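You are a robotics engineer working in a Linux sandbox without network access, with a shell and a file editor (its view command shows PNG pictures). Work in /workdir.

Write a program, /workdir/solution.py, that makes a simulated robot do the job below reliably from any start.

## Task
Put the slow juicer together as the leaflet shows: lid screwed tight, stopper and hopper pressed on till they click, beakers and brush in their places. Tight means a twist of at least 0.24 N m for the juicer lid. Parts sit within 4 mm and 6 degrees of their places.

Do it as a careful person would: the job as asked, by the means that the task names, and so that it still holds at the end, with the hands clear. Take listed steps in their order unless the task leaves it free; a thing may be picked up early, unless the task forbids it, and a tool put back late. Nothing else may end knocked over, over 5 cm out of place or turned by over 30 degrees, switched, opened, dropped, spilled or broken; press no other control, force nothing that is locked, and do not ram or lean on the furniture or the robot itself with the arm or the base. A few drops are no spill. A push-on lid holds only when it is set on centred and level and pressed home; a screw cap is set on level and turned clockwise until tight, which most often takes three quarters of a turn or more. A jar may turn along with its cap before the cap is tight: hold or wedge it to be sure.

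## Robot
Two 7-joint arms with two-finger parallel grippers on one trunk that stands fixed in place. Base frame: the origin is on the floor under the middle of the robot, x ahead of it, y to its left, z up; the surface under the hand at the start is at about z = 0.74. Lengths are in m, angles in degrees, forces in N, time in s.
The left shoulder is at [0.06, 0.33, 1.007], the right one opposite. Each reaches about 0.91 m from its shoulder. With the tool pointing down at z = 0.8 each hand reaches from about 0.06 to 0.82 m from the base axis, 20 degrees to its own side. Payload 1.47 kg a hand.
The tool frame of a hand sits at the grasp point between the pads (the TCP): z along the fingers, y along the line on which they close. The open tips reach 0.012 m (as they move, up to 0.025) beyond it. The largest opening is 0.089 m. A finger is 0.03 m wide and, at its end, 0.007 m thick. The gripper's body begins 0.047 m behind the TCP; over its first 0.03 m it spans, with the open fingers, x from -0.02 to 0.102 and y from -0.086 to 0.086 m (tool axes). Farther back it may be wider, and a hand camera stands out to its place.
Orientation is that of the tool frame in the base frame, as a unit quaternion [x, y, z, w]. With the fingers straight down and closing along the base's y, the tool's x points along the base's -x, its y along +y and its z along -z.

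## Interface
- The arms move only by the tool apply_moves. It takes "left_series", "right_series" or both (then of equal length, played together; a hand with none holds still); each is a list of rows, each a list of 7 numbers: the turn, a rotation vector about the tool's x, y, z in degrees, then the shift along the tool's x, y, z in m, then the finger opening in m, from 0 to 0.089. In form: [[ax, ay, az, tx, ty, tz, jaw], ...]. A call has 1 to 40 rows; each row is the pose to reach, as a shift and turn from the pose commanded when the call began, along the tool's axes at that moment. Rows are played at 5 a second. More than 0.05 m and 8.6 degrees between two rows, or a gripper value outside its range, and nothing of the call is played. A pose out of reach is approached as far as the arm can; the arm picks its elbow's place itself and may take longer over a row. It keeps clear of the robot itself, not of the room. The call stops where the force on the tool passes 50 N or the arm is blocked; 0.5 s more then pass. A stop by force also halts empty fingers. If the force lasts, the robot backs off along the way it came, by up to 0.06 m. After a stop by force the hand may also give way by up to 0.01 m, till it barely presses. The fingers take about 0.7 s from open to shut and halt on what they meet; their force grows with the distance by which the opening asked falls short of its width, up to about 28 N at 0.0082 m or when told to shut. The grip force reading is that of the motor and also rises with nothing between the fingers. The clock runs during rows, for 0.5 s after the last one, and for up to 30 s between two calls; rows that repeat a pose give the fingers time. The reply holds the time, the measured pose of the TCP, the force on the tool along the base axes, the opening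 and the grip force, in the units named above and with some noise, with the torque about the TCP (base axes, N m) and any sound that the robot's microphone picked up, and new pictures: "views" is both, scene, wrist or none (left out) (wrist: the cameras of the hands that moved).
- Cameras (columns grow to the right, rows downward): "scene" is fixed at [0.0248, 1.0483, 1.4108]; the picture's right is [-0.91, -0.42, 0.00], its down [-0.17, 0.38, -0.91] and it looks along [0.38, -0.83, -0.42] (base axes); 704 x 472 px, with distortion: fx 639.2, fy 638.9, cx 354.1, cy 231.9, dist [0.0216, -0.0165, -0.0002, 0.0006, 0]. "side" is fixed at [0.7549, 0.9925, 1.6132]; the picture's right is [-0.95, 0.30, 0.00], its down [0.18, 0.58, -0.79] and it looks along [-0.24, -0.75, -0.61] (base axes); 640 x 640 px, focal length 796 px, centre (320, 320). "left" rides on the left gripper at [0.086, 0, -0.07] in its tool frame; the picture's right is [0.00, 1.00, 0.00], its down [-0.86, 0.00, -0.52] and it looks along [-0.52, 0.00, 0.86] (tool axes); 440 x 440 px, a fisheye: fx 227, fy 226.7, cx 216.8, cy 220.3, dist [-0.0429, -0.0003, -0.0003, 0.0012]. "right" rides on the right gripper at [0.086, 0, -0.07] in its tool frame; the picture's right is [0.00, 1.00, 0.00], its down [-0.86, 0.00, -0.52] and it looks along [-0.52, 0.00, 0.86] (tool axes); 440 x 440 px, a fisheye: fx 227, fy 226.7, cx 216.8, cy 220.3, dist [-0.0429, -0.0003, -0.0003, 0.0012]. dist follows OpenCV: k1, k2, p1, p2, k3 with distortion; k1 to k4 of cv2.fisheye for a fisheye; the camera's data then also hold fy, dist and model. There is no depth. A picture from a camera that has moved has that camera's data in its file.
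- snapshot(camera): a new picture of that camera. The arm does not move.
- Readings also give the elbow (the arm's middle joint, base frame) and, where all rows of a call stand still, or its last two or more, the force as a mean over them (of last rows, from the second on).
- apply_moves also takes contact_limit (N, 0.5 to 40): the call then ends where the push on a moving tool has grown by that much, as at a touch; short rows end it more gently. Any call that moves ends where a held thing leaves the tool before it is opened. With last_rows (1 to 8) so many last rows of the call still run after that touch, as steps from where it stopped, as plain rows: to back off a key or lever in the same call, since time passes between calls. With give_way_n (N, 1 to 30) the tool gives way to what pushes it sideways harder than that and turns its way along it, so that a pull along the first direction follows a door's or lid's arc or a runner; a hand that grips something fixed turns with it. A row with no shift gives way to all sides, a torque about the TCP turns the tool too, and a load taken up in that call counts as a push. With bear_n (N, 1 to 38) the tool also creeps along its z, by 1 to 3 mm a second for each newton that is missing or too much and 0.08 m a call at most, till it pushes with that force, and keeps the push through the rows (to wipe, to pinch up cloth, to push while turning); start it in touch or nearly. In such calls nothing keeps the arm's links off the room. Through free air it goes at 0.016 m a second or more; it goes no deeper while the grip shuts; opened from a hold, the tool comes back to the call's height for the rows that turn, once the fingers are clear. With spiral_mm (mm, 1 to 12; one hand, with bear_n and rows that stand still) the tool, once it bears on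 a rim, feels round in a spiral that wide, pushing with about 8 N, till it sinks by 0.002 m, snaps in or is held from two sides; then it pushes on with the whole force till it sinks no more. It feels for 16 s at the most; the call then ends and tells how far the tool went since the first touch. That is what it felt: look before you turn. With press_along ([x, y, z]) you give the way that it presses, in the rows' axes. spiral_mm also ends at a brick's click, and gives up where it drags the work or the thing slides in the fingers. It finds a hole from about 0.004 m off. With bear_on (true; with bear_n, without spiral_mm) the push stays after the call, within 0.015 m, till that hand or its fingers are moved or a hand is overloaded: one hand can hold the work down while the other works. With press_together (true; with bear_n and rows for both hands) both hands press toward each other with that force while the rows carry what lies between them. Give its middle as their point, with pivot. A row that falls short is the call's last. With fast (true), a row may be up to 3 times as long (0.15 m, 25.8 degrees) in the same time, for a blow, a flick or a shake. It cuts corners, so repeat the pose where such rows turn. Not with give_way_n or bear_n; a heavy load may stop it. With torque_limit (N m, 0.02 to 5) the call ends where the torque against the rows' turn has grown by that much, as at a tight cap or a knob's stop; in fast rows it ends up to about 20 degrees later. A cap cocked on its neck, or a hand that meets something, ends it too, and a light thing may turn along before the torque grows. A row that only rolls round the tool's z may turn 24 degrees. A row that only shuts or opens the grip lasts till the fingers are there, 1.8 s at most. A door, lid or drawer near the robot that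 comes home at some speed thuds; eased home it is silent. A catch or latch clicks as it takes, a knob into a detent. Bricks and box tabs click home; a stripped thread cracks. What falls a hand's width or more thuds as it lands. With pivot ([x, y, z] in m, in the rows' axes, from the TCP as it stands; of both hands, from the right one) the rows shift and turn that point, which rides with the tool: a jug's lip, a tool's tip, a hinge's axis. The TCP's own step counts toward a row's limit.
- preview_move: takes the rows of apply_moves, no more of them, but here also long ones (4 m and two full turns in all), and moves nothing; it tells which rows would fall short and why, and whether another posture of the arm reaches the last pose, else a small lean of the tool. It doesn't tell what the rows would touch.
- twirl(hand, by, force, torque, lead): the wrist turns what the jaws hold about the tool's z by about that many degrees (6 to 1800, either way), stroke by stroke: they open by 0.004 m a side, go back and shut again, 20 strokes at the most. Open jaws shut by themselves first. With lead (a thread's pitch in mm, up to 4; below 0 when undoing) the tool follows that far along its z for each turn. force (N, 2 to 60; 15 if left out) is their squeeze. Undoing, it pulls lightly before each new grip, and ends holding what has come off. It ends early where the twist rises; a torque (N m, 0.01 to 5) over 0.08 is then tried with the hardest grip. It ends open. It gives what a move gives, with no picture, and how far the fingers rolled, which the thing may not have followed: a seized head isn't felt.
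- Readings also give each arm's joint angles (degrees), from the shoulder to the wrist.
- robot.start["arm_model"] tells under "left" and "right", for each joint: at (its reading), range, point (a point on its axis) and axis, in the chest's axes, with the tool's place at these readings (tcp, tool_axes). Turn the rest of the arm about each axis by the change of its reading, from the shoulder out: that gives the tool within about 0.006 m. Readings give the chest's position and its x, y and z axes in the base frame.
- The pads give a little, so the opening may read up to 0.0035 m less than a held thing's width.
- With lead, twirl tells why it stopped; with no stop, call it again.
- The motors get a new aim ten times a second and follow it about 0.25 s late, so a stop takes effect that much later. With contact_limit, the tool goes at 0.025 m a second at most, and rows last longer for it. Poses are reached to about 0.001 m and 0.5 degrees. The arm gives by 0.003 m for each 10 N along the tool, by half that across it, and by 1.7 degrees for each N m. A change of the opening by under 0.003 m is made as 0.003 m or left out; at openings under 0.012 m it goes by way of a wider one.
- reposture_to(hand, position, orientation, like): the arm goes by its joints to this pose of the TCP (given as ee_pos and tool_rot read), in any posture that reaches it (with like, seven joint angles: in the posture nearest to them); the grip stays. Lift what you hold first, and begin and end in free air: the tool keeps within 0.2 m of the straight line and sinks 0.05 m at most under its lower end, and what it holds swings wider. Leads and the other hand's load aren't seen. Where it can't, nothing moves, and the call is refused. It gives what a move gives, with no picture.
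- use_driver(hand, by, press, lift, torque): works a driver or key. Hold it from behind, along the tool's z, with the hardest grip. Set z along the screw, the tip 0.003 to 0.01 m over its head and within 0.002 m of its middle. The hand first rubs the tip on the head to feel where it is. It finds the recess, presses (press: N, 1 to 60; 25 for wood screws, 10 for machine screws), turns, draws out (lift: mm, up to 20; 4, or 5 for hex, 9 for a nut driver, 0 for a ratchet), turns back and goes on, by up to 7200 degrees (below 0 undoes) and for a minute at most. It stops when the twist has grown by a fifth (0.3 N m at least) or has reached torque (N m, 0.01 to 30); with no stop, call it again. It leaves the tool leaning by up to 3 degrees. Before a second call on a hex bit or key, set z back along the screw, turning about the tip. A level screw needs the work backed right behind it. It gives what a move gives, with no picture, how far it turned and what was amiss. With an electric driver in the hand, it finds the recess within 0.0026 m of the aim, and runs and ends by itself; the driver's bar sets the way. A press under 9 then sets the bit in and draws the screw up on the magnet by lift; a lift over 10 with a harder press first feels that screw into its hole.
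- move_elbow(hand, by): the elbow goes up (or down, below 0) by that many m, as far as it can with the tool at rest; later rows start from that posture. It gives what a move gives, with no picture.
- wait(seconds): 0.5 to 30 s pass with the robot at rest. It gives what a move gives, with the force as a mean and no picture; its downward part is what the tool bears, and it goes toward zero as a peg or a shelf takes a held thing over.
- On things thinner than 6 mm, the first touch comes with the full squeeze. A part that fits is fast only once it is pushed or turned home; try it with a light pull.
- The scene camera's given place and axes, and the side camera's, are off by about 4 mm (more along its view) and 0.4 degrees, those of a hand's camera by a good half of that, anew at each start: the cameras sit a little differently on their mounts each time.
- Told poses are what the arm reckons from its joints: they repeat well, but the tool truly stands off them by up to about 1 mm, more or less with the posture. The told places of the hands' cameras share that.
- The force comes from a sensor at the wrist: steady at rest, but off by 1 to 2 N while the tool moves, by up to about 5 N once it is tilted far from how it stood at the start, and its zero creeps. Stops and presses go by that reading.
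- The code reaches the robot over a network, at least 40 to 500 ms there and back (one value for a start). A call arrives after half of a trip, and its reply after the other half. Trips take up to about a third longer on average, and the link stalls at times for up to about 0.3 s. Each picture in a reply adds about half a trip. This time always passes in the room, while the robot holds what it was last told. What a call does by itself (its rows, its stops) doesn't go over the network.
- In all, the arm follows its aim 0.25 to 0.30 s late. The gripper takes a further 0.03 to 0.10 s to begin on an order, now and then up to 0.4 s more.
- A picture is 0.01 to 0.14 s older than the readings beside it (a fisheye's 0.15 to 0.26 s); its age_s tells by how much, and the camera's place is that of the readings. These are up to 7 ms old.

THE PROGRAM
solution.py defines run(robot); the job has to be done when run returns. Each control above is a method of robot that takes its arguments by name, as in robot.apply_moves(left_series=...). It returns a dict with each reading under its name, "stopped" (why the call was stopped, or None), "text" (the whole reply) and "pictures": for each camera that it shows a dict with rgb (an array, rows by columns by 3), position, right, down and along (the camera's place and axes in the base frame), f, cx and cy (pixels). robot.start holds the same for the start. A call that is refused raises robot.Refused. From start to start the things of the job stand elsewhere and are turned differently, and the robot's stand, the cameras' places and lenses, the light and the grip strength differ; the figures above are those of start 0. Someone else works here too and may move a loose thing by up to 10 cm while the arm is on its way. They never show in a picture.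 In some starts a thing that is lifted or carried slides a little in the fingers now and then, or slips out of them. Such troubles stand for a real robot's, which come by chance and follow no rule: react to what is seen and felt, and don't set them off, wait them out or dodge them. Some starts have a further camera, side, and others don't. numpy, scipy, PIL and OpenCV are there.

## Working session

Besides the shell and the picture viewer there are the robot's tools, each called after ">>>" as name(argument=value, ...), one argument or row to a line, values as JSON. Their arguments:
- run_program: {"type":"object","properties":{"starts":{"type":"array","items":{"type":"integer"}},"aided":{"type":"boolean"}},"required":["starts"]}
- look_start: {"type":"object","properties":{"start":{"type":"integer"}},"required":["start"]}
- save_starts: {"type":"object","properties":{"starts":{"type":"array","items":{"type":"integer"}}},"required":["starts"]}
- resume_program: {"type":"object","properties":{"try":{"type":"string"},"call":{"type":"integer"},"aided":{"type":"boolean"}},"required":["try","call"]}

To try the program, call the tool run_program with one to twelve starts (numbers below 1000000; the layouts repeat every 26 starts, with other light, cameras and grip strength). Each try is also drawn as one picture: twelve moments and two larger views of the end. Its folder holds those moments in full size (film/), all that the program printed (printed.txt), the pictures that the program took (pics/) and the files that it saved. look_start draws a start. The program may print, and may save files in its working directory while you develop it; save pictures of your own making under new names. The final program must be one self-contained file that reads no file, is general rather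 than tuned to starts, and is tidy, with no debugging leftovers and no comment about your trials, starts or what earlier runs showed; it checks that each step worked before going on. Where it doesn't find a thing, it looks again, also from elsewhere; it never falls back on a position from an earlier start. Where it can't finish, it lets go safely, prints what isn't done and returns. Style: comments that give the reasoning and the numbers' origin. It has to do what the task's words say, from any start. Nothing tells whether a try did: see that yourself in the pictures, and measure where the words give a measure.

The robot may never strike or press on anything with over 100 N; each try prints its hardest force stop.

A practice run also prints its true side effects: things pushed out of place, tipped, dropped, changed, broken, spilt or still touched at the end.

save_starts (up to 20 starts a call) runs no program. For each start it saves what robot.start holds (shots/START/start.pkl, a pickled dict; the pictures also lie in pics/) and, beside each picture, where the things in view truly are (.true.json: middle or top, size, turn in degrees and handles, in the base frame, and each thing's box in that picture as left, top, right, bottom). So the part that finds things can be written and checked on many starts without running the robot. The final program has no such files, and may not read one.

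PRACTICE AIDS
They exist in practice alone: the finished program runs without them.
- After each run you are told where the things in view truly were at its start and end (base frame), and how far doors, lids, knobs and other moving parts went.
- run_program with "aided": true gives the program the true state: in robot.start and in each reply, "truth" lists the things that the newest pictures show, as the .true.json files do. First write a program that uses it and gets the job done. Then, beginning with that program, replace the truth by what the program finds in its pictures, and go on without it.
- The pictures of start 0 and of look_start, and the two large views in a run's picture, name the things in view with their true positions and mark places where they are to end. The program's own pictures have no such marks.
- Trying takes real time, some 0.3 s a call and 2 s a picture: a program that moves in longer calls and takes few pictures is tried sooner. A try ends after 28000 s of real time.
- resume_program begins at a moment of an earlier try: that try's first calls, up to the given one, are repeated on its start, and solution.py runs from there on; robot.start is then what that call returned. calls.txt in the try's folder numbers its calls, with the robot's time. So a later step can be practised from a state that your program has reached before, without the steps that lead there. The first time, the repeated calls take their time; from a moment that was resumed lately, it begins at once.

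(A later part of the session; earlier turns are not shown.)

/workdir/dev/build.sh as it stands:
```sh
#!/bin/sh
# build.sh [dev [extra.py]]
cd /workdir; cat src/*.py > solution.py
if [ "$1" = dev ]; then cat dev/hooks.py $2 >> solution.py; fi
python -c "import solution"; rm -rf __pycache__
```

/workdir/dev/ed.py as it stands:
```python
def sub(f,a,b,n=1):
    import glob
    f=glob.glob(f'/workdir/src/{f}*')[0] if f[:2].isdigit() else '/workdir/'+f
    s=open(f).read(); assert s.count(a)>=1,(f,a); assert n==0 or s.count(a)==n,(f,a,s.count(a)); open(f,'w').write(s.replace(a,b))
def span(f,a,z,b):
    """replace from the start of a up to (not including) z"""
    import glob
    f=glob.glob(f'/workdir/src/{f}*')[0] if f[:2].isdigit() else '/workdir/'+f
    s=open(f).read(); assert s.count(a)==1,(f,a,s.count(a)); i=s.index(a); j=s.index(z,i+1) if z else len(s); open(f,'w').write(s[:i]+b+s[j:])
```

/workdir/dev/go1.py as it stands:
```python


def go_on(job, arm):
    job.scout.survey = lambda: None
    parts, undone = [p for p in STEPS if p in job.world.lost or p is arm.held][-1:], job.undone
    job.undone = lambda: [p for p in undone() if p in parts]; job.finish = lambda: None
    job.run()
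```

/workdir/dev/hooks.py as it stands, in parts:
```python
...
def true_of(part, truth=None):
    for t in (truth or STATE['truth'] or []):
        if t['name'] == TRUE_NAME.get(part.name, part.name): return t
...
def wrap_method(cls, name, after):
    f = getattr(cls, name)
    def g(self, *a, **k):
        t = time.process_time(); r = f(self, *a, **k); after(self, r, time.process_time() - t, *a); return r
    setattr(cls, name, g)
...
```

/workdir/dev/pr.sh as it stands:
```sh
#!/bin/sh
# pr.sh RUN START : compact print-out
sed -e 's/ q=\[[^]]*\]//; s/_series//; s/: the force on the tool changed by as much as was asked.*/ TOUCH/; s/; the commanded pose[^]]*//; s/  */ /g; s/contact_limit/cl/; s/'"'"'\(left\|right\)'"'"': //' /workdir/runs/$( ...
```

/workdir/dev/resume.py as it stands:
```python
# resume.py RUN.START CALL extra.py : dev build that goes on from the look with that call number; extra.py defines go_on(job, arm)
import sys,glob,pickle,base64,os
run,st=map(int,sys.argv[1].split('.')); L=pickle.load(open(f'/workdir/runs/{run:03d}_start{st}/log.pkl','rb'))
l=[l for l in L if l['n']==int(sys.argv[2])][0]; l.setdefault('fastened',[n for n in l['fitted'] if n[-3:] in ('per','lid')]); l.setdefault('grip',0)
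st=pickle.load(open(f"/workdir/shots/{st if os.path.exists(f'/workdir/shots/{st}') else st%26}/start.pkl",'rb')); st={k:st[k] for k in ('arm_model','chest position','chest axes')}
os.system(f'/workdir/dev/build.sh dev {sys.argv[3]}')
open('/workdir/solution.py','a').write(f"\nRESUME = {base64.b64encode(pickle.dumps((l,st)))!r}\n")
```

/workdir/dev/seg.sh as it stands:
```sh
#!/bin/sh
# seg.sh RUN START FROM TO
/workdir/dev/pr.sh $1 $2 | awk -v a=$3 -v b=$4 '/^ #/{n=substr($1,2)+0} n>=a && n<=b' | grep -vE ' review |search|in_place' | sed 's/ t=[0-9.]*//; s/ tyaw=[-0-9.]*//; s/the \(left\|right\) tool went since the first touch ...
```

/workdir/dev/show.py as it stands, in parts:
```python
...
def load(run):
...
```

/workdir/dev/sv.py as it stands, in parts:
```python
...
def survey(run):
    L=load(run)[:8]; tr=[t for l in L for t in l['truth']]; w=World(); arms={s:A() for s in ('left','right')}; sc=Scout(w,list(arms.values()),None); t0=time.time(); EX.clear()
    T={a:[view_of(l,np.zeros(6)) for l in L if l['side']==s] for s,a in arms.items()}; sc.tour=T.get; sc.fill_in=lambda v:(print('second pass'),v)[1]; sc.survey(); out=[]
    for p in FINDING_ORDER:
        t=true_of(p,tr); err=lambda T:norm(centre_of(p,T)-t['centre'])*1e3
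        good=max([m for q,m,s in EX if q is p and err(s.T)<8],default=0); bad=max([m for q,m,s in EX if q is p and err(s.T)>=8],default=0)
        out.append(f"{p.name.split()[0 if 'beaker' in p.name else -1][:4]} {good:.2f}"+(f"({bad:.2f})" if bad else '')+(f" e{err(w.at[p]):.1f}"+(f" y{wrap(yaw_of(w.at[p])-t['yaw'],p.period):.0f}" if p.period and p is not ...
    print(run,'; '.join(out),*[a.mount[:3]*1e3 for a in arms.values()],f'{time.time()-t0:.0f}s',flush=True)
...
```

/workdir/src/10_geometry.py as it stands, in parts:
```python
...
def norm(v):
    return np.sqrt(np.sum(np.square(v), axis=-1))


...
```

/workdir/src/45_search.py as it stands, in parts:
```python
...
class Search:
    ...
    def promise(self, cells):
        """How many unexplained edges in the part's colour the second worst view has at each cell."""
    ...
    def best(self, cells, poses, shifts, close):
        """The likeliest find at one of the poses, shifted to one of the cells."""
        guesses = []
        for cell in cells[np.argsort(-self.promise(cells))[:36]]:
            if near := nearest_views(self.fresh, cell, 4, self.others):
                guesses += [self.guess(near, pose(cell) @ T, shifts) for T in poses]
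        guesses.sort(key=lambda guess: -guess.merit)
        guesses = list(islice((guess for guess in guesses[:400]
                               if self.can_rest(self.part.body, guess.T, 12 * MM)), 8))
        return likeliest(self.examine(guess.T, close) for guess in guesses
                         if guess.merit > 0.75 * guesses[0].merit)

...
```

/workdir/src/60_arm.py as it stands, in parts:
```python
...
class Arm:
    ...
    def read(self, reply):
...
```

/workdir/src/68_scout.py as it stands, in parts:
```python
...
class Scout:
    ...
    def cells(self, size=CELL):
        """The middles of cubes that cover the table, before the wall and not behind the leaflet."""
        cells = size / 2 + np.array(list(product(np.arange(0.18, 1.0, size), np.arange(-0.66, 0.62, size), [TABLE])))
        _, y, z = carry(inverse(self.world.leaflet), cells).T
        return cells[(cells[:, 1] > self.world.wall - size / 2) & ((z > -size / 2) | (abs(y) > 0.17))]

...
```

View /workdir/v/a.png

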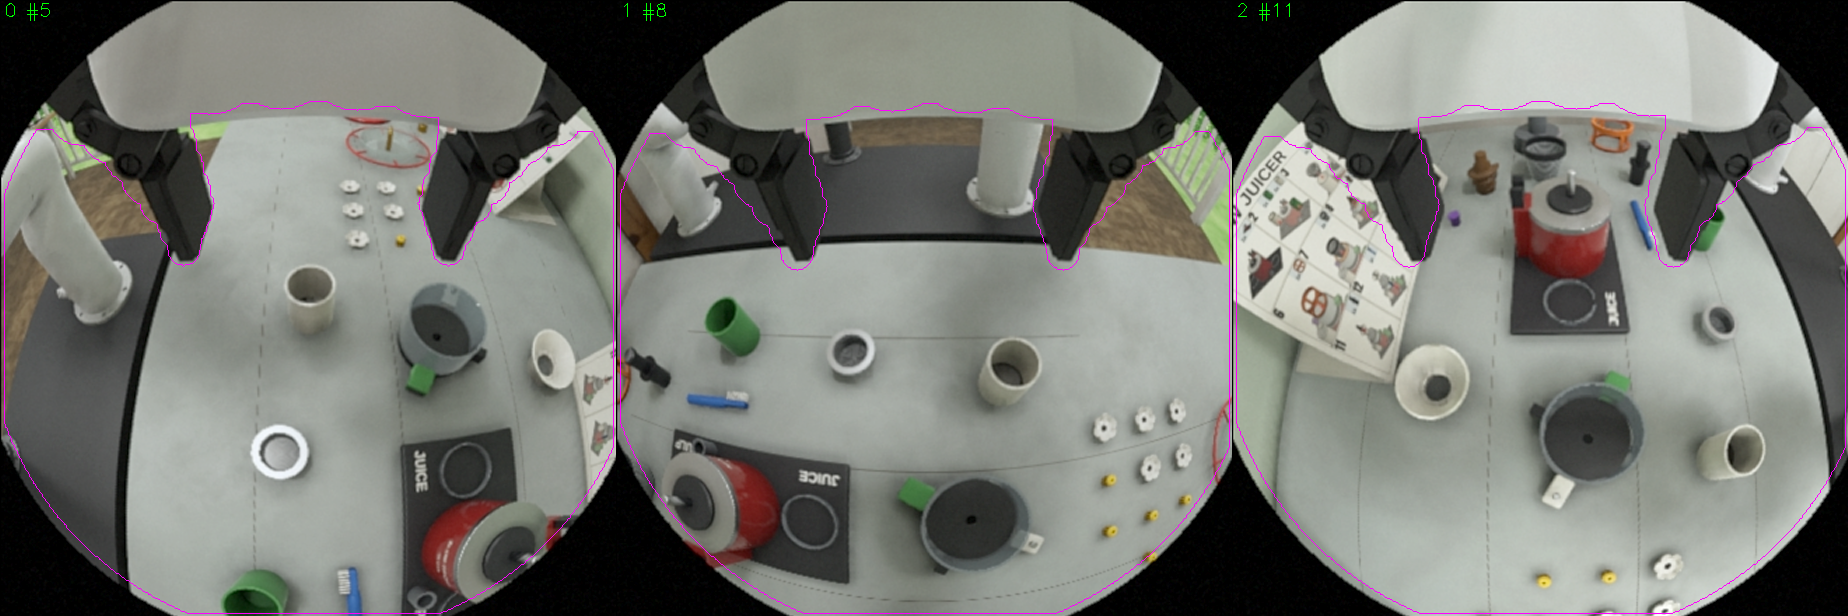

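```bash
cd /workdir && export OMP_NUM_THREADS=1 && python - <<'E'
exec(open('dev/ed.py').read())
sub('45','[np.argsort(-self.promise(cells))[:36]]','[np.argsort(-self.promise(cells))[:36 + 100 // len(poses)]]')
E
cat > /tmp/t.py <<'E'
import sys; sys.argv=['x']; exec(open('/workdir/dev/sv.py').read())
def pr(j,r,dt,cells):
    t=true_of(j.part,TR); k=np.argmin(norm(cells[:,:2]-t['centre'][:2])); RK.append(int(np.sum(r>r[k])))
wrap_method(Search,'promise',pr)
for run in ('26.23','26.20','26.21','26.24','26.25'):
    RK=[]; TR=[t for l in load(run)[:8] for t in l['truth']]; survey(run); print(RK)
E
python /tmp/t.py | cut -c1-330
```

```text
26.23 base 1.64 e1.2 y0; bowl 1.44(0.84) e1.7 y-1; fram 1.75 e0.8 y0; pulp 1.92 e1.3; cone 1.80 e1.1; lid 1.49 e1.2; hopp 1.75 e1.4; auge 1.42 e0.7 y-27; juic 1.53 e1.0; push 1.46 e0.3; siev 1.76 e1.2; brus 1.66(0.09) e1.5; stop 1.57 e1.3 [ 2.4  0.6 -3. ] [-0.8  1.6 -2.5] 42s
[0, 3, 1, 0, 2, 4, 11, 2, 59, 10, 0, 0, 1]
26.20 base 1.69 e0.8 y0; bowl 1.66 e2.3 y0; fram 1.85 e1.4 y-0; pulp 1.99(0.05) e1.0; cone 1.87 e0.5; lid 1.55 e1.0; hopp 1.91 e2.6; auge 1.43 e1.0 y-22; juic 1.90 e0.6; push 1.62 e1.2; siev 1.96 e2.1; brus 1.72(1.14) e0.2; stop 1.62 e0.8 [-1.4  2.3 -1.4] [0.3 0.4 3.2] 41s
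[0, 7, 0, 0, 1, 0, 5, 0, 12, 17, 34, 0, 2]
26.21 base 1.60 e1.7 y0; bowl 1.72 e1.7 y0; fram 1.74 e1.2 y-0; pulp 1.88(0.06) e0.7; cone 1.74 e1.2; lid 1.68 e1.6; hopp 1.87 e1.7; auge 1.43 e0.4 y16; juic 1.90 e1.9; push 1.53 e1.8; siev 1.69 e1.1; brus 1.60(0.08) e1.1; stop 1.57 e1.2 [-0.8  0.4 -2. ] [-1.   2.9 -2.1] 39s
[1, 38, 2, 0, 2, 7, 21, 1, 24, 19, 0, 0, 0]
26.24 base 1.70 e1.4 y0; bowl 1.53 e2.0 y-0; fram 1.70 e1.3 y-0; pulp 1.87(0.11) e1.9; cone 1.71 e1.2; lid 1.61 e1.1; hopp 1.83 e2.6; auge 1.26 e1.6 y-30; juic 1.85 e1.9; push 1.58 e1.0; siev 1.90 e2.1; brus 1.71(0.08) e2.0; stop 1.74 e1.3 [ 0.2  0.6 -2.8] [-0.7  0.8 -2. ] 44s
[3, 5, 1, 0, 4, 22, 0, 4, 20, 16, 1, 0, 0]
26.25 base 1.54 e1.6 y-0; bowl 1.42(0.83) e1.4 y0; fram 1.76 e1.8 y1; pulp 1.89(0.13) e1.1; cone 1.71 e1.0; lid 1.61 e1.1; hopp 1.79 e1.5; auge 1.29 e1.6 y-43; juic 1.78 e0.7; push 1.59 e1.8; siev 1.78 e1.1; brus 1.66(0.10) e2.0; stop 1.50 e1.2 [-3.5 -2.7 -1.4] [ 0.5 -1.9 -4.9] 42s
[3, 14, 1, 1, 1, 4, 12, 0, 31, 17, 3, 1, 0]
```

```bash
cd /workdir && export OMP_NUM_THREADS=1 && dev/seg.sh 26 20 334 366 230 | sed 's/ q=\[[^]]*\]//'; echo; python dev/resume.py 22.17 156 dev/go1.py
```

```text
 #334 wait l p=[507. -71.4 869.1] F=[0.8, -0.8, -0.8] M=[0.07, 0.02, 0.08] w=16.0 {} 
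 swung cleaning brush s=0.58 n=153 c=[532.5 -68.4 859.6] yaw=-3.8 tilt=7.8 | err=[ 3.5 -0.4 1.6] ttilt=1 d=6.1
 confirm base s=0.68 n=566 c=[591.5 -16.1 814.5] yaw=-90.0 tilt=0.0 | err=[ 2.5 -1.1 -0.5] ttilt=0
 #336 apply l p=[505. -73.2 861.8] F=[0.3, -0.7, -0.7] M=[0.05, -0.04, 0.08] w=16.0 {23} 
 #337 wait l p=[504.9 -73.2 861.7] F=[0.4, -0.7, -0.8] M=[0.05, -0.05, 0.08] w=16.0 {} 
 swung cleaning brush s=0.68 n=157 c=[531.2 -68.4 855.6] yaw=0.9 tilt=0.2 | err=[ 3.2 -0.4 2.6] ttilt=8 d=0.3
 confirm base s=0.69 n=552 c=[592. -15.8 814.5] yaw=-89.8 tilt=0.0 | err=[ 3. -0.8 -0.5] ttilt=0
 #339 apply l p=[506.2 -72.6 854.5] F=[0.7, -0.7, -0.8] M=[0.05, -0.01, 0.09] w=16.0 {1} 
 #340 apply l p=[506. -73. 850.4] F=[0.7, -0.8, -0.8] M=[0.07, -0.02, 0.1] w=16.0 {1, 'cl': 4} 
 #341 apply l p=[505.7 -72.9 843.7] F=[0.6, -0.5, -0.1] M=[0.06, 0.01, 0.1] w=16.0 {21, 'cl': 4} ["stop6 TOUCH
 #342 wait l p=[505.8 -72.8 843.7] F=[0.7, -0.7, -0.4] M=[0.05, 0.03, 0.09] w=16.0 {} 
 swung cleaning brush s=0.66 n=155 c=[532. -68.6 837.8] yaw=0.5 tilt=0.2 | err=[ 4. -0.6 2.8] ttilt=8 d=0.4
 #344 apply l p=[505.7 -72.8 843.6] F=[-1.0, 0.3, 4.4] M=[0.09, -0.01, 0.12] w=16.0 {5, 'bear_n': 4} 
 #345 apply l p=[503.1 -69.8 818.9] F=[1.1, -0.9, 0.1] M=[0.05, -0.02, 0.07] w=16.0 {5, 'bear_n': 6, 'spiral_mm': 4} ['went: [-0.0024, 0.003, -0.0247]', 'stop5: it sank and bears again, or is held from two sides]
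 #346 apply l p=[502.8 -69.2 861.8] F=[0.8, -0.8, -0.9] M=[0.06, -0.02, 0.09] w=16.0 {6} 
Setback: the cleaning brush does not go down
 #347 apply l p=[505.3 -72.1 862.1] F=[0.7, -0.6, -0.9] M=[0.05, -0.02, 0.07] w=16.0 {23} 
 #348 wait l p=[505.4 -72.1 862. ] F=[0.6, -0.6, -0.9] M=[0.04, -0.03, 0.07] w=16.0 {} 
 swung cleaning brush s=0.62 n=157 c=[531.7 -68.2 856.3] yaw=-5.2 tilt=0.6 | err=[ 3.7 -0.2 2.3] ttilt=5 d=0.1
 confirm base s=0.68 n=553 c=[592.3 -16. 814.5] yaw=-89.9 tilt=0.0 | err=[ 3.3 -1. -0.5] ttilt=0
 #350 apply l p=[506.5 -68.1 861.7] F=[0.9, -0.5, -0.8] M=[0.02, 0.01, 0.06] w=16.0 {23} 
 #351 wait l p=[506.5 -68.1 861.7] F=[0.8, -0.5, -0.8] M=[0.02, 0.0, 0.04] w=16.0 {} 
 swung cleaning brush s=0.61 n=146 c=[533.2 -68.6 855.9] yaw=-17.4 tilt=0.7 | err=[ 3.2 -0.6 1.9] ttilt=5 d=0.4
 confirm base s=0.66 n=570 c=[592.1 -16.6 814.5] yaw=-90.1 tilt=0.0 | err=[ 3.1 -1.6 -0.5] ttilt=0
 #353 apply l p=[505.7 -69.6 854.4] F=[0.4, -0.9, -0.4] M=[0.06, 0.0, 0.1] w=16.0 {1} 
 #354 apply l p=[506.1 -69.6 849.8] F=[0.5, -0.6, -0.6] M=[0.03, 0.0, 0.06] w=16.0 {1, 'cl': 4} 
 #355 apply l p=[506.1 -69.1 842.5] F=[0.5, -0.7, -0.8] M=[0.04, -0.03, 0.07] w=16.0 {21, 'cl': 4} ["stop7 TOUCH
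 #356 wait l p=[506.1 -69.2 842.6] F=[0.5, -0.7, -0.8] M=[0.04, -0.03, 0.08] w=16.0 {} 
 swung cleaning brush s=0.57 n=145 c=[532. -68.7 836.1] yaw=-15.5 tilt=0.4 | err=[ 3. -0.7 2.1] ttilt=4 d=1.1
 #358 apply l p=[505.9 -69.2 842.3] F=[-1.8, 0.6, 4.5] M=[0.09, -0.06, 0.1] w=16.0 {5, 'bear_n': 4} 
 #359 apply l p=[506.3 -69.2 816.2] F=[0.6, -0.4, -0.3] M=[0.03, -0.03, 0.06] w=16.0 {5, 'bear_n': 6, 'spiral_mm': 4} ['went: [0.0006, 0.0, -0.026]', 'stop5: it sank and bears again, or is held from two sides]
 #360 apply l p=[506.1 -69.3 816.2] F=[0.6, -0.7, -0.6] M=[0.04, -0.01, 0.07] w=35.7 {1} 
 #361 apply l p=[470.6 -66. 843.6] F=[0.8, -0.6, -0.4] M=[0.03, 0.03, 0.06] w=35.7 {4} 
 #362 wait l p=[471. -66. 843.5] F=[1.0, -0.8, -0.5] M=[0.05, 0.03, 0.08] w=35.7 {} 
 sight_seated cleaning brush s=0.62 n=140 c=[531. -69.1 808.9] yaw=-8.6 tilt=0.5 | err=[ 1. -0.1 0.9] ttilt=0 d=1.5
 #364 apply l p=[470.9 -65.8 896.6] F=[0.8, -0.6, -0.5] M=[0.04, 0.02, 0.06] w=35.7 {3} 
 #365 repos l p=[ 441.9 -38.1 1197.3] F=[0.7, -0.3, -0.5] M=[0.02, 0.02, 0.02] w=35.7 {} 
 #366 repos l p=[496.1 122.4 939.2] F=[-0.7, -0.5, -0.1] M=[0.08, -0.11, 0.01] w=35.7 {} 
```

>>> resume_program(
  try="022_start17",
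  call=156,
  aided=true,
)

```text
start 17: the program ran to its end; ended at 1030 s after 256 calls; force stops 0; side effects: none; picture: runs/027_start17/film.png
truly, at the start (base frame, m): juicer base middle [0.595, -0.03, 0.815], turned -87.0 degrees; juice beaker middle [0.395, 0.234, 0.775], turned 84.0 degrees; pulp beaker middle [0.391, -0.325, 0.775], turned 105.0 degrees; foam sieve middle [0.378, 0.112, 0.753], turned -42.0 degrees; juicing bowl middle [0.585, 0.269, 0.771], turned -58.0 degrees; wiper frame middle [0.498, -0.41, 0.77], turned 6.0 degrees; strainer cone middle [0.631, -0.241, 0.775], turned -97.0 degrees; auger middle [0.736, -0.084, 0.782], turned 75.0 degrees; food pusher middle [0.744, 0.079, 0.788], turned -4.0 degrees; cleaning brush middle [0.472, -0.134, 0.748], turned -7.0 degrees; spout stopper middle [0.463, 0.055, 0.751], turned 3.0 degrees; juicer lid middle [0.647, -0.372, 0.787], turned -165.0 degrees; juicer hopper middle [0.76, 0.185, 0.761], turned 90.0 degrees; feeder flower middle [0.485, 0.415, 0.746], turned -44.0 degrees; bee guard middle [0.555, 0.415, 0.748], turned 90.0 degrees
truly, at the end (base frame, m): juicer base middle [0.595, -0.03, 0.815], turned -87.0 degrees; juice beaker middle [0.592, 0.064, 0.787], turned 104.0 degrees; pulp beaker middle [0.599, -0.126, 0.787], turned 104.0 degrees; foam sieve middle [0.592, 0.065, 0.817], turned -73.0 degrees; juicing bowl middle [0.605, -0.029, 0.876], turned -87.0 degrees; wiper frame middle [0.498, -0.41, 0.77], turned 6.0 degrees; strainer cone middle [0.631, -0.241, 0.775], turned -97.0 degrees; auger middle [0.736, -0.084, 0.782], turned 75.0 degrees; food pusher middle [0.744, 0.079, 0.788], turned -4.0 degrees; cleaning brush middle [0.472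, -0.134, 0.748], turned -7.0 degrees; spout stopper middle [0.592, 0.043, 0.878], turned 64.0 degrees; juicer lid middle [0.647, -0.372, 0.787], turned -165.0 degrees; juicer hopper middle [0.76, 0.185, 0.761], turned 90.0 degrees; feeder flower middle [0.485, 0.415, 0.746], turned -44.0 degrees; feeder flower middle [0.485, 0.485, 0.746], turned -67.0 degrees; bee guard middle [0.555, 0.415, 0.748], turned 90.0 degrees
```

```bash
cd /workdir && export OMP_NUM_THREADS=1 && python dev/ev2.py 27; python dev/resume.py 22.18 345 dev/go1.py
```

```text
== 027_start17 found stopper(554,39,762)t85/86 e1 RAKE#178:1 #185[stopper had to be drawn clear] found stopper(553,101,761)t85/84 e0 lg1p141>t85 found stopper(440,173,750)t85/85 e0 lg1p45 spiral#270 #282[stopper is not in its place] found stopper(586,35,880)t47/46 e1 rg1p45 The juicer is put together.
```

>>> resume_program(
  try="022_start18",
  call=345,
  aided=true,
)

```text
start 18: the program ran to its end; ended at 1012 s after 96 calls; force stops 0; side effects: none; picture: runs/028_start18/film.png
truly, at the start (base frame, m): juicer base middle [0.586, -0.048, 0.815], turned -91.0 degrees; juice beaker middle [0.442, 0.081, 0.775], turned -65.0 degrees; pulp beaker middle [0.412, -0.147, 0.775], turned 177.0 degrees; foam sieve middle [0.398, -0.06, 0.753], turned -15.0 degrees; juicing bowl middle [0.416, 0.271, 0.771], turned -157.0 degrees; wiper frame middle [0.531, -0.314, 0.77], turned -52.0 degrees; strainer cone middle [0.673, -0.371, 0.775], turned 7.0 degrees; auger middle [0.745, 0.01, 0.782], turned 92.0 degrees; food pusher middle [0.691, -0.251, 0.788], turned -81.0 degrees; cleaning brush middle [0.472, -0.035, 0.748], turned 13.0 degrees; spout stopper middle [0.365, 0.025, 0.751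], turned -124.0 degrees; juicer lid middle [0.81, -0.375, 0.787], turned 14.0 degrees; juicer hopper middle [0.702, 0.235, 0.761], turned 8.0 degrees
truly, at the end (base frame, m): juicer base middle [0.586, -0.048, 0.815], turned -91.0 degrees; juice beaker middle [0.587, 0.048, 0.787], turned -18.0 degrees; pulp beaker middle [0.586, -0.145, 0.787], turned -179.0 degrees; foam sieve middle [0.587, 0.047, 0.817], turned -18.0 degrees; juicing bowl middle [0.596, -0.047, 0.876], turned -90.0 degrees; wiper frame middle [0.586, -0.049, 0.888], turned 180.0 degrees; strainer cone middle [0.587, -0.048, 0.893], turned 3.0 degrees; auger middle [0.586, -0.047, 0.903], turned 88.0 degrees; food pusher middle [0.691, -0.251, 0.788], turned -81.0 degrees; cleaning brush middle [0.472, -0.035, 0.748], turned 13.0 degrees; spout stopper middle [0.587, 0.026, 0.878], turned -138.0 degrees; juicer lid middle [0.587, -0.048, 0.944], turned -179.0 degrees; juicer hopper middle [0.702, 0.235, 0.761], turned 8.0 degrees; feeder flower middle [0.485, 0.415, 0.746], turned -44.0 degrees; feeder flower middle [0.485, 0.485, 0.746], turned -67.0 degrees; bee guard middle [0.555, 0.415, 0.748], turned 90.0 degrees
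```

```bash
cd /workdir && export OMP_NUM_THREADS=1 && python dev/ev2.py 28; dev/build.sh dev dev/drop.py
```

```text
== 028_start18 found lid(729,-87,781)t119/119 e1 rg2p165>t119 found lid(402,187,781)t119/119 e0 lg1p60 The juicer is put together.
```

>>> run_program(
  starts=[26,27,28,40,48,31],
  aided=true,
)

```text
start 26: the program ran to its end; ended at 1964 s after 827 calls; force stops 0; side effects: none; picture: runs/029_start26/film.png
truly, at the start (base frame, m): juicer base middle [0.579, -0.039, 0.815], turned -92.0 degrees; juice beaker middle [0.469, 0.188, 0.775], turned -171.0 degrees; pulp beaker middle [0.348, 0.05, 0.775], turned 163.0 degrees; foam sieve middle [0.368, 0.189, 0.753], turned -131.0 degrees; juicing bowl middle [0.626, 0.273, 0.771], turned 99.0 degrees; wiper frame middle [0.383, -0.282, 0.77], turned -125.0 degrees; strainer cone middle [0.543, -0.264, 0.775], turned -95.0 degrees; auger middle [0.723, -0.048, 0.782], turned 81.0 degrees; food pusher middle [0.506, -0.455, 0.788], turned -152.0 degrees; cleaning brush middle [0.445, 0.012, 0.748], turned 20.0 degrees; spout stopper middle [0.763, 0.274, 0.751], turned 85.0 degrees; juicer lid middle [0.738, -0.293, 0.787], turned -92.0 degrees; juicer hopper middle [0.76, 0.185, 0.761], turned 90.0 degrees; feeder flower middle [0.485, 0.415, 0.746], turned -44.0 degrees; bee guard middle [0.555, 0.415, 0.748], turned 90.0 degrees; feeder flower middle [0.485, 0.485, 0.746], turned -67.0 degrees
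truly, at the end (base frame, m): juicer base middle [0.579, -0.039, 0.815], turned -92.0 degrees; juice beaker middle [0.583, 0.056, 0.787], turned -40.0 degrees; pulp beaker middle [0.574, -0.136, 0.787], turned -85.0 degrees; foam sieve middle [0.584, 0.056, 0.817], turned -154.0 degrees; juicing bowl middle [0.59, -0.039, 0.876], turned -92.0 degrees; wiper frame middle [0.58, -0.041, 0.888], turned -89.0 degrees; strainer cone middle [0.58, -0.04, 0.893], turned -121.0 degrees; auger middle [0.579, -0.039, 0.903], turned 75.0 degrees; food pusher middle [0.58, -0.039, 0.998], turned -110.0 degrees; cleaning brush middle [0.52, -0.093, 0.808], turned -93.0 degrees; spout stopper middle [0.583, 0.034, 0.878], turned 38.0 degrees; juicer lid middle [0.581, -0.04, 0.944], turned -145.0 degrees; juicer hopper middle [0.581, -0.04, 0.999], turned 88.0 degrees; feeder flower middle [0.485, 0.415, 0.746], turned -44.0 degrees; feeder flower middle [0.485, 0.485, 0.746], turned -67.0 degrees; bee guard middle [0.555, 0.415, 0.748], turned 90.0 degrees

start 27: the program ran to its end; ended at 2846 s after 1163 calls; force stops 0; side effects: none; picture: runs/029_start27/film.png
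truly, at the start (base frame, m): juicer base middle [0.583, -0.022, 0.815], turned -86.0 degrees; juice beaker middle [0.34, 0.05, 0.775], turned -180.0 degrees; pulp beaker middle [0.518, -0.39, 0.775], turned 49.0 degrees; foam sieve middle [0.439, 0.154, 0.753], turned -87.0 degrees; juicing bowl middle [0.594, 0.265, 0.771], turned -114.0 degrees; wiper frame middle [0.423, -0.207, 0.77], turned -175.0 degrees; strainer cone middle [0.544, -0.282, 0.775], turned -105.0 degrees; auger middle [0.737, -0.066, 0.782], turned 125.0 degrees; food pusher middle [0.764, -0.229, 0.788], turned 143.0 degrees; cleaning brush middle [0.428, 0.027, 0.748], turned 3.0 degrees; spout stopper middle [0.635, -0.198, 0.751], turned -42.0 degrees; juicer lid middle [0.758, -0.363, 0.787], turned 84.0 degrees; juicer hopper middle [0.852, 0.253, 0.761], turned -97.0 degrees; feeder flower middle [0.485, 0.415, 0.746], turned -44.0 degrees; bee guard middle [0.555, 0.415, 0.748], turned 90.0 degrees; bee guard middle [0.625, 0.415, 0.748], turned 90.0 degrees
truly, at the end (base frame, m): juicer base middle [0.583, -0.022, 0.815], turned -86.0 degrees; juice beaker middle [0.577, 0.073, 0.787], turned 167.0 degrees; pulp beaker middle [0.589, -0.119, 0.787], turned 112.0 degrees; foam sieve middle [0.577, 0.074, 0.817], turned 8.0 degrees; juicing bowl middle [0.592, -0.019, 0.876], turned -86.0 degrees; wiper frame middle [0.584, -0.022, 0.888], turned -174.0 degrees; strainer cone middle [0.583, -0.022, 0.893], turned -126.0 degrees; auger middle [0.582, -0.023, 0.903], turned -133.0 degrees; food pusher middle [0.193, -0.335, 0.762], turned 88.0 degrees; cleaning brush middle [0.531, -0.085, 0.808], turned -116.0 degrees; spout stopper middle [0.654, -0.047, 0.763], turned 31.0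 degrees; juicer lid middle [0.583, -0.021, 0.944], turned -86.0 degrees; juicer hopper middle [0.583, -0.021, 0.999], turned -93.0 degrees; feeder flower middle [0.485, 0.415, 0.746], turned -44.0 degrees; feeder flower middle [0.485, 0.485, 0.746], turned -67.0 degrees; bee guard middle [0.555, 0.415, 0.748], turned 90.0 degrees

start 28: the program ran to its end; ended at 1672 s after 676 calls; force stops 0; side effects: none; picture: runs/029_start28/film.png
truly, at the start (base frame, m): juicer base middle [0.59, -0.03, 0.815], turned -90.0 degrees; juice beaker middle [0.424, 0.244, 0.775], turned 60.0 degrees; pulp beaker middle [0.367, -0.168, 0.775], turned -138.0 degrees; foam sieve middle [0.366, 0.06, 0.753], turned 1.0 degrees; juicing bowl middle [0.638, 0.247, 0.771], turned -88.0 degrees; wiper frame middle [0.369, -0.385, 0.77], turned 26.0 degrees; strainer cone middle [0.566, -0.268, 0.775], turned -98.0 degrees; auger middle [0.746, 0.034, 0.782], turned 70.0 degrees; food pusher middle [0.723, -0.253, 0.788], turned 131.0 degrees; cleaning brush middle [0.457, 0.049, 0.748], turned 24.0 degrees; spout stopper middle [0.494, 0.257, 0.751], turned -94.0 degrees; juicer lid middle [0.724, -0.391, 0.787], turned 82.0 degrees; juicer hopper middle [0.76, 0.185, 0.761], turned 90.0 degrees
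truly, at the end (base frame, m): juicer base middle [0.59, -0.03, 0.815], turned -90.0 degrees; juice beaker middle [0.59, 0.064, 0.787], turned 67.0 degrees; pulp beaker middle [0.591, -0.125, 0.787], turned -131.0 degrees; foam sieve middle [0.59, 0.064, 0.817], turned -1.0 degrees; juicing bowl middle [0.6, -0.029, 0.876], turned -89.0 degrees; wiper frame middle [0.589, -0.031, 0.888], turned 91.0 degrees; strainer cone middle [0.59, -0.03, 0.893], turned -60.0 degrees; auger middle [0.589, -0.031, 0.903], turned -170.0 degrees; food pusher middle [0.591, -0.03, 0.998], turned 156.0 degrees; cleaning brush middle [0.534, -0.087, 0.808], turned -91.0 degrees; spout stopper middle [0.589, 0.043, 0.878], turned 65.0 degrees; juicer lid middle [0.591, -0.031, 0.944], turned -96.0 degrees; juicer hopper middle [0.591, -0.031, 0.999], turned 89.0 degrees; feeder flower middle [0.485, 0.415, 0.746], turned -44.0 degrees; feeder flower middle [0.485, 0.485, 0.746], turned -67.0 degrees; bee guard middle [0.555, 0.415, 0.748], turned 90.0 degrees

start 40: the program ran to its end; ended at 3578 s after 1401 calls; force stops 0; side effects: sj stopper is still touched; picture: runs/029_start40/film.png
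truly, at the start (base frame, m): juicer base middle [0.576, -0.127, 0.815], turned -89.0 degrees; juice beaker middle [0.754, -0.065, 0.775], turned -137.0 degrees; pulp beaker middle [0.421, -0.441, 0.775], turned 164.0 degrees; foam sieve middle [0.335, 0.077, 0.753], turned 117.0 degrees; juicing bowl middle [0.596, 0.16, 0.771], turned 89.0 degrees; wiper frame middle [0.333, -0.323, 0.77], turned -102.0 degrees; strainer cone middle [0.712, -0.336, 0.775], turned -73.0 degrees; auger middle [0.767, -0.233, 0.782], turned 177.0 degrees; food pusher middle [0.505, -0.353, 0.788], turned -96.0 degrees; cleaning brush middle [0.446, -0.186, 0.748], turned 10.0 degrees; spout stopper middle [0.429, -0.068, 0.751], turned -173.0 degrees; juicer lid middle [0.755, -0.466, 0.787], turned -1.0 degrees; juicer hopper middle [0.75, 0.107, 0.761], turned 102.0 degrees; bee guard middle [0.555, 0.315, 0.748], turned 90.0 degrees; feeder flower middle [0.485, 0.315, 0.746], turned -44.0 degrees; bee guard middle [0.625, 0.315, 0.748], turned 90.0 degrees
truly, at the end (base frame, m): juicer base middle [0.576, -0.127, 0.815], turned -89.0 degrees; juice beaker middle [0.574, -0.029, 0.787], turned 119.0 degrees; pulp beaker middle [0.578, -0.222, 0.787], turned 56.0 degrees; foam sieve middle [0.575, -0.028, 0.817], turned 111.0 degrees; juicing bowl middle [0.586, -0.124, 0.876], turned -89.0 degrees; wiper frame middle [0.576, -0.124, 0.888], turned 179.0 degrees; strainer cone middle [0.576, -0.126, 0.893], turned 86.0 degrees; auger middle [0.575, -0.126, 0.903], turned 158.0 degrees; food pusher middle [0.578, -0.126, 0.998], turned -95.0 degrees; cleaning brush middle [0.516, -0.188, 0.808], turned 168.0 degrees; spout stopper middle [0.063, -0.118, 0.751], turned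 165.0 degrees; juicer lid middle [0.577, -0.126, 0.944], turned 180.0 degrees; juicer hopper middle [0.577, -0.126, 0.999], turned 103.0 degrees; feeder flower middle [0.485, 0.315, 0.746], turned -44.0 degrees; feeder flower middle [0.485, 0.385, 0.746], turned -67.0 degrees; feeder flower middle [0.485, 0.455, 0.746], turned -90.0 degrees

start 48: the program ran to its end; ended at 1236 s after 590 calls; force stops 0; side effects: none; picture: runs/029_start48/film.png
truly, at the start (base frame, m): juicer base middle [0.583, -0.115, 0.815], turned -89.0 degrees; juice beaker middle [0.337, -0.103, 0.775], turned -113.0 degrees; pulp beaker middle [0.73, -0.278, 0.775], turned -140.0 degrees; foam sieve middle [0.434, 0.16, 0.753], turned 92.0 degrees; juicing bowl middle [0.63, 0.154, 0.771], turned -94.0 degrees; wiper frame middle [0.321, -0.225, 0.77], turned -77.0 degrees; strainer cone middle [0.434, -0.448, 0.775], turned 153.0 degrees; auger middle [0.741, -0.105, 0.782], turned -36.0 degrees; food pusher middle [0.695, -0.394, 0.788], turned -135.0 degrees; cleaning brush middle [0.437, -0.101, 0.748], turned -2.0 degrees; spout stopper middle [0.758, 0.22, 0.751], turned 41.0 degrees; juicer lid middle [0.701, -0.527, 0.787], turned 72.0 degrees; juicer hopper middle [0.76, 0.085, 0.761], turned 90.0 degrees; feeder flower middle [0.485, 0.315, 0.746], turned -44.0 degrees
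truly, at the end (base frame, m): juicer base middle [0.583, -0.115, 0.815], turned -89.0 degrees; juice beaker middle [0.582, -0.019, 0.787], turned -104.0 degrees; pulp beaker middle [0.586, -0.212, 0.787], turned -120.0 degrees; foam sieve middle [0.581, -0.019, 0.817], turned 76.0 degrees; juicing bowl middle [0.592, -0.112, 0.876], turned -89.0 degrees; wiper frame middle [0.582, -0.114, 0.888], turned -90.0 degrees; strainer cone middle [0.582, -0.115, 0.893], turned 145.0 degrees; auger middle [0.585, -0.115, 0.903], turned -32.0 degrees; food pusher middle [0.582, -0.113, 0.998], turned -128.0 degrees; cleaning brush middle [0.528, -0.173, 0.808], turned -89.0 degrees; spout stopper middle [0.581, -0.04, 0.878], turned -73.0 degrees; juicer lid middle [0.582, -0.114, 0.944], turned -101.0 degrees; juicer hopper middle [0.582, -0.114, 0.999], turned 84.0 degrees; feeder flower middle [0.485, 0.315, 0.746], turned -44.0 degrees; feeder flower middle [0.485, 0.385, 0.746], turned -67.0 degrees; feeder flower middle [0.485, 0.455, 0.746], turned -90.0 degrees

start 31: the program ran to its end; ended at 1245 s after 543 calls; force stops 0; side effects: none; picture: runs/029_start31/film.png
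truly, at the start (base frame, m): juicer base middle [0.584, -0.023, 0.815], turned 85.0 degrees; juice beaker middle [0.333, -0.1, 0.775], turned 53.0 degrees; pulp beaker middle [0.426, -0.286, 0.775], turned 108.0 degrees; foam sieve middle [0.467, 0.262, 0.753], turned 28.0 degrees; juicing bowl middle [0.652, 0.251, 0.771], turned -95.0 degrees; wiper frame middle [0.449, -0.405, 0.77], turned -156.0 degrees; strainer cone middle [0.567, -0.255, 0.775], turned -108.0 degrees; auger middle [0.703, -0.252, 0.782], turned -99.0 degrees; food pusher middle [0.765, -0.359, 0.788], turned -115.0 degrees; cleaning brush middle [0.428, -0.043, 0.748], turned -6.0 degrees; spout stopper middle [0.423, 0.116, 0.751], turned 51.0 degrees; juicer lid middle [0.606, -0.394, 0.787], turned -83.0 degrees; juicer hopper middle [0.833, 0.294, 0.761], turned -77.0 degrees; feeder flower middle [0.485, 0.415, 0.746], turned -44.0 degrees; bee guard middle [0.555, 0.415, 0.748], turned 90.0 degrees; bee guard middle [0.625, 0.415, 0.748], turned 90.0 degrees
truly, at the end (base frame, m): juicer base middle [0.584, -0.023, 0.815], turned 85.0 degrees; juice beaker middle [0.576, -0.118, 0.787], turned 55.0 degrees; pulp beaker middle [0.593, 0.072, 0.787], turned 149.0 degrees; foam sieve middle [0.578, -0.119, 0.817], turned 22.0 degrees; juicing bowl middle [0.574, -0.024, 0.876], turned 86.0 degrees; wiper frame middle [0.584, -0.023, 0.888], turned -96.0 degrees; strainer cone middle [0.583, -0.023, 0.893], turned -110.0 degrees; auger middle [0.584, -0.024, 0.903], turned -66.0 degrees; food pusher middle [0.585, -0.024, 0.998], turned -120.0 degrees; cleaning brush middle [0.652, 0.025, 0.808], turned -112.0 degrees; spout stopper middle [0.578, -0.097, 0.878], turned -39.0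 degrees; juicer lid middle [0.584, -0.023, 0.944], turned 98.0 degrees; juicer hopper middle [0.584, -0.023, 0.999], turned -81.0 degrees; feeder flower middle [0.485, 0.415, 0.746], turned -44.0 degrees; feeder flower middle [0.485, 0.485, 0.746], turned -67.0 degrees; bee guard middle [0.555, 0.415, 0.748], turned 90.0 degrees
```

```bash
cd /workdir && python dev/ev2.py 29 | cut -c1-900
```

```text
== 029_start26 
  DROP#35 juice h37 (578,62) DROP failed #37[still held] spiral#50 #51[juice does not go down] #90[fingers missed pulp] 
  DROP#101 pulp h41 (559,-135) DROP failed #103[still held] 
  DROP#151 bowl h171 (579,-40) vain#171 e53 vain#238 e793 #238[bowl is nowhere to be seen] #245[right arm was held up on its way] #270[pulp is not in its place] found pulp(634,-268,769)t88/91 e2 RAKE#292:3 #298[pulp had to be drawn clear] found pulp(675,-223,769)t90/90 e1 found bowl(696,-136,778)t9/9 e1 rg1p90>t90 found pulp(358,-112,769)t90/90 e0 spiral#412 #413[bowl does not go down] spiral#423 #435[bowl is not in its place] 
  DROP#466 stopper h37 (600,145) found stopper(600,144,750)t0/0 e1 
  DROP#577 auger h207 (579,-40) found auger(578,-40,902)t0/0 e2 
  DROP#608 lid h176 (655,-161) found lid(782,-224,781)t119/119 e1 rg2p165>t119 found lid(398,210,781)t119/119 e1 lg1p60 rg1p45 The juicer is put together.
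== 029_start27 
  DROP#35 juice h49 (519,68) found juice(467,68,782)t14/14 e2 
  DROP#107 sieve h113 (551,90) found sieve(466,83,761)t163/164 e1 lg1p120>t80 found sieve(455,230,754)t0/0 e2 
  DROP#207 bowl h55 (584,226) found bowl(588,255,771)t0/0 e1 
  DROP#264 stopper h193 (612,-102) #336[stopper is nowhere to be seen] #411[stopper is nowhere to be seen] #481[stopper is nowhere to be seen] #550[stopper is nowhere to be seen] #620[stopper is nowhere to be seen] #685[stopper is nowhere to be seen] #755[stopper is nowhere to be seen] GIVEN UP spout stopper [[0.649, -0.052, 0.763], 180] 
  DROP#784 cone h193 (524,-101) found cone(527,-287,776)t180/180 e1 rg1p120>t76 found cone(417,216,774)t76/76 e2 
  DROP#889 auger h221 (620,-58) found auger(718,-40,766)t78/77 e2 rg1p60 spiral#935 #936[auger does not go down] 
  DROP#957 lid h230 (579,-41) found lid(581,-66,941)t38/39 e1 
  DROP#1054 pusher h315 (600,-41) found pusher(861,-153,765)t120/83 e668 RAKE#1091:0 #1091[no hand can get there] RAKE#1091:0 #1091[no hand can get there] RAKE#1091:0 #1091[no hand can get there] RAKE#1091:0 #1091[no hand can get there] RAKE#1091:0 #1091[no hand can get there] RAKE#1091:0 #1091[no hand can get there] RAKE#1091:0 #1091[no hand can get there] GIVEN UP food pusher [[0.193, -0.335, 0.762], 83] 
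  DROP#1105 brush h46 (495,-63) found brush(420,-89,748)t90/90 e1 The juicer is put together.
== 029_start28 
  DROP#37 juice h50 (447,220) found juice(461,212,775)t0/0 e2 
  DROP#91 pulp h38 (590,-128) found pulp(591,-125,787)t0/0 e0 
  DROP#151 bowl h170 (589,-30) found bowl(600,-28,876)t0/0 e1 
  DROP#185 stopper h37 (536,166) found stopper(534,190,750)t85/85 e1 lg1p45 spiral#232 
  DROP#265 frame h187 (590,-30) found frame(592,-27,921)t23/23 e1 #316[strainer slipped] found cone(636,-261,774)t76/76 e1 rg1p90>t76 found cone(398,238,774)t76/76 e2 
  DROP#398 auger h125 (708,19) found auger(790,-79,766)t78/77 e1 rg1p60 spiral#442 
  DROP#456 lid h225 (589,-30) found lid(589,-29,947)t0/0 e1 spiral#515 
  DROP#541 pusher h193 (659,-148) found pusher(744,-151,761)t83/83 e1 rg1p90>t83 found pusher(420,232,761)t83/83 e2 The juicer is put together.
== 029_start31 
  DROP#37 juice h38 (530,-114) DROP failed #39[still held] #86[fingers missed sieve] #89[sieve is not where it was] found sieve(513,194,754)t0/0 e1 
  DROP#162 stopper h37 (458,-91) found stopper(458,-89,750)t0/0 e1 
  DROP#235 frame h205 (516,-80) found frame(322,-415,770)t180 rg1p135>t88 found frame(395,173,788)t88/89 e1 
  DROP#351 cone h198 (584,-22) found cone(870,-145,774)t76/0 e286 RAKE#379:0 #379[no hand can get there] RAKE#379:0 #379[no hand can get there] RAKE#379:0 #379[no hand can get there] RAKE#379:0 #379[no hand can get there] RAKE#379:0 #379[no hand can get there] RAKE#379:0 #379[no hand can get there] RAKE#379:0 #379[no hand can get there] GIVEN UP strainer cone [[0.584, -0.023, 0.893], 0] 
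  DROP#409 lid h86 (596,-236) found lid(600,-238,788)t0/0 e1 spiral#450 The juicer is put together.
== 029_start40 
  DROP#34 juice h38 (574,-32) DROP failed #36[still held] #41[juice slipped] found juice(533,-20,792)t10/11 e0 
  DROP#89 pulp h36 (526,-437) found pulp(514,-447,775)t0/0 e1 #111[pulp is not where it was] found pulp(568,-389,775)t0/0 e1 
  DROP#159 sieve h37 (392,50) found sieve(392,52,754)t0/0 e1 
  DROP#213 bowl h170 (574,-128) vain#233 e119 found bowl(490,-59,783)t11/11 e1 #321[stopper is not where it was] #397[stopper is nowhere to be seen] #467[stopper is nowhere to be seen] #532[stopper is nowhere to be seen] #597[stopper is nowhere to be seen] #666[stopper is nowhere to be seen] #742[stopper is nowhere to be seen] #811[stopper is nowhere to be seen] GIVEN UP spout stopper [[0.063, -0.118, 0.751], 0] 
  DROP#821 frame h106 (449,-231) found frame(305,-31,770)t180/180 e1 found brush(466,-182,748)t90/90 e2 rg1p135>t88 found frame(338,-170,788)t88/89 e0 
  DROP#941 cone h210 (595,-158) found cone(576,-128,933)t44/44 e1 #958[no strainer] found cone(576,-127,932)t44/44 e0 #974[no strainer] found cone(576,-127,933)t44/44 e1 #994[no strainer] #1031[wiper is not in its place] #1110[wiper is nowhere to be seen] #1186[wiper is nowhere to be seen] found frame(577,-126,888)t0/0 e0 RAKE#1195:0 #1195[no hand can get there] RAKE#1195:0 #1195[no hand can get there] RAKE#1195:0 #1195[no hand can get there] GIVEN UP strainer cone [[0.576, -0.126, 0.893], 0] 
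  DROP#1204 auger h206 (640,-162) found auger(684,-204,767)t78/80 e1 spiral#1247 
  DROP#1259 lid h225 (577,-128) found lid(577,-128,947)t0/0 e0 rg1p90>t90 
  DROP#1353 brush h36 (428,185) found brush(487,145,748)t90/90 e1 The juicer is put together.
== 029_start48 
  DROP#73 pulp h37 (688,-260) found pulp(696,-257,775)t0/0 e1 
  DROP#144 bowl h171 (584,-116) found bowl(593,-115,876)t0/0 e1 
  DROP#175 stopper h37 (622,129) found stopper(633,134,750)t85/85 e1 lg1p85>t85 found stopper(440,-230,750)t85/85 e0 rg1p45 #316[auger slipped] found auger(740,-107,782)t0/0 e1 
  DROP#361 lid h110 (554,-315) found lid(524,-327,788)t0/0 e1 
  DROP#428 hopper h273 (583,-115) DROP failed #430[still held] spiral#440 
  DROP#467 pusher h148 (640,-262) found pusher(642,-338,761)t83/83 e1 rg1p60 #495[pusher slipped] found pusher(642,-340,761)t83/83 e1 rg1p60 The juicer is put together.
```

```bash
cd /workdir && export OMP_NUM_THREADS=1 && cat dev/zoom.py | head -20; cat dev/hb1.py | head -40; cat dev/hb.py | head -40; grep -nE 'stopper' runs/029_start27/printed.txt | grep -E 'search|CLOSELY|VAIN' | cut -c1-200 | tail -5
```

```text
# zoom.py PART run:i ... : the part with its true outline
exec(open('/workdir/dev/show.py').read())
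p=[q for n,q in ALL.items() if sys.argv[1] in n][0]; ims=[]
for a in sys.argv[2:]:
    run,i=a.split(':'); L=load(run)
    for k in ([k for k,l in enumerate(L) if l['held']==p.name] if i=='held' else [int(i)]):
        l=L[k]; at=scene_of(l); t=true_of(p,l['truth'])
        if t and t['tilt']<3: at[p]=true_pose(p,t)
        im=draw(view_of(l),at,[p],focus=p,size=330); cv2.putText(im,f"{run}:{k} #{l['n']} tilt {t and t['tilt']}",(4,16),0,0.5,(0,255,0)); ims.append(im)
sheet(ims,min(4,len(ims)))
# hb1.py [k/n] [ids..] : glimpses on the old hunts' first views
exec(open('/workdir/dev/hb.py').read())
k,n=map(int,sys.argv[1].split('/'))
def short(p,f,t):
    if not f.merit: return '-'
    return f"{f.merit:.2f}:e{norm(centre_of(p,f.T)-t['centre'])*1e3:.0f}t{tilt_of(f.T):.0f}"
for h in hunts(HR)[k::n]:
    if sys.argv[2:] and h['id'] not in sys.argv[2:]: continue
    p,t=h['part'],h['t']; l=h['ls'][0]; w=world_of(l); sc=Scout(w,[],None); views=[view_of(m) for m in h['ls'][:3]]; t0=time.time(); o=[]
    for i,f in enumerate(sc.glimpses(views,p,middle_of(p,h['lost']),0.25)):
        o.append(short(p,f,t))
        if f.merit>1 and norm(centre_of(p,f.T)-t['centre'])<0.01: break
    t1=time.time(); s=Search(p,views,sc.scene(p)); s.closely(pose(np.array(t['centre'])-p.solid.middle*UP))
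    print(h['id'],p.name[-7:],f"t{t['tilt']} z{t['centre'][2]*1e3-740:.0f} |",*o,f"{t1-t0:.0f}s |",*[short(p,f,t) for f in s.finds],f"{time.time()-t1:.0f}s",flush=True)
# hunts in the logs, for offline tests
exec(open('/workdir/dev/show.py').read())
def world_of(l):
    w=World(); w.at={ALL[n]:T for n,T in l['at'].items()}; w.fitted={ALL[n] for n in l['fitted']}; w.fastened={ALL[n] for n in l['fastened']}; w.wall,w.leaflet=l['wall'],l['leaflet']; w.lost={ALL[n]:T for n,T in l['lost'].items()}; return w
def hunts(runs):
    out=[]
    for run in runs:
        L=load(run); seen=set()
        for i,l in enumerate(L):
            for n,T in l.get('lost',{}).items():
                if i and n not in L[i-1]['lost']:
                    ls=[]
                    for m in L[i:]:
                        if n not in m['lost'] or not np.allclose(m['lost'][n],T): break
                        if m['file']: ls.append(m)
                    t=next((t for m in L[i:i+30] if (t:=true_of(ALL[n],m['truth'] or [{'name':''}]))),None)
                    key=(n,tuple(np.round(t['centre'],2))) if t else None
                    if ls and t and key not in seen: seen.add(key); out.append(dict(id=f"{run}#{l['n']}",part=ALL[n],ls=ls,t=t,lost=T))
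    return out
HR=['22.13','22.15','22.16','22.17','22.18','22.19']
45:  search <genexpr> spout stopper s=0.69 n=135 c=[ 634.4 -197.5  750.5] yaw=0.0 tilt=0.0 | err=[-0.6  0.5 -0.5] tyaw=-42.0 ttilt=0 own=0.65 shade=0.84 merit=1.76
519:  search <genexpr> spout stopper s=0.42 n=76 c=[648.8 -51.3 763.8] yaw=-10.3 tilt=177.1 | err=[-0.2  0.7  0.8] tyaw=7.0 ttilt=180 own=0.56 shade=0.09 merit=0.61
```

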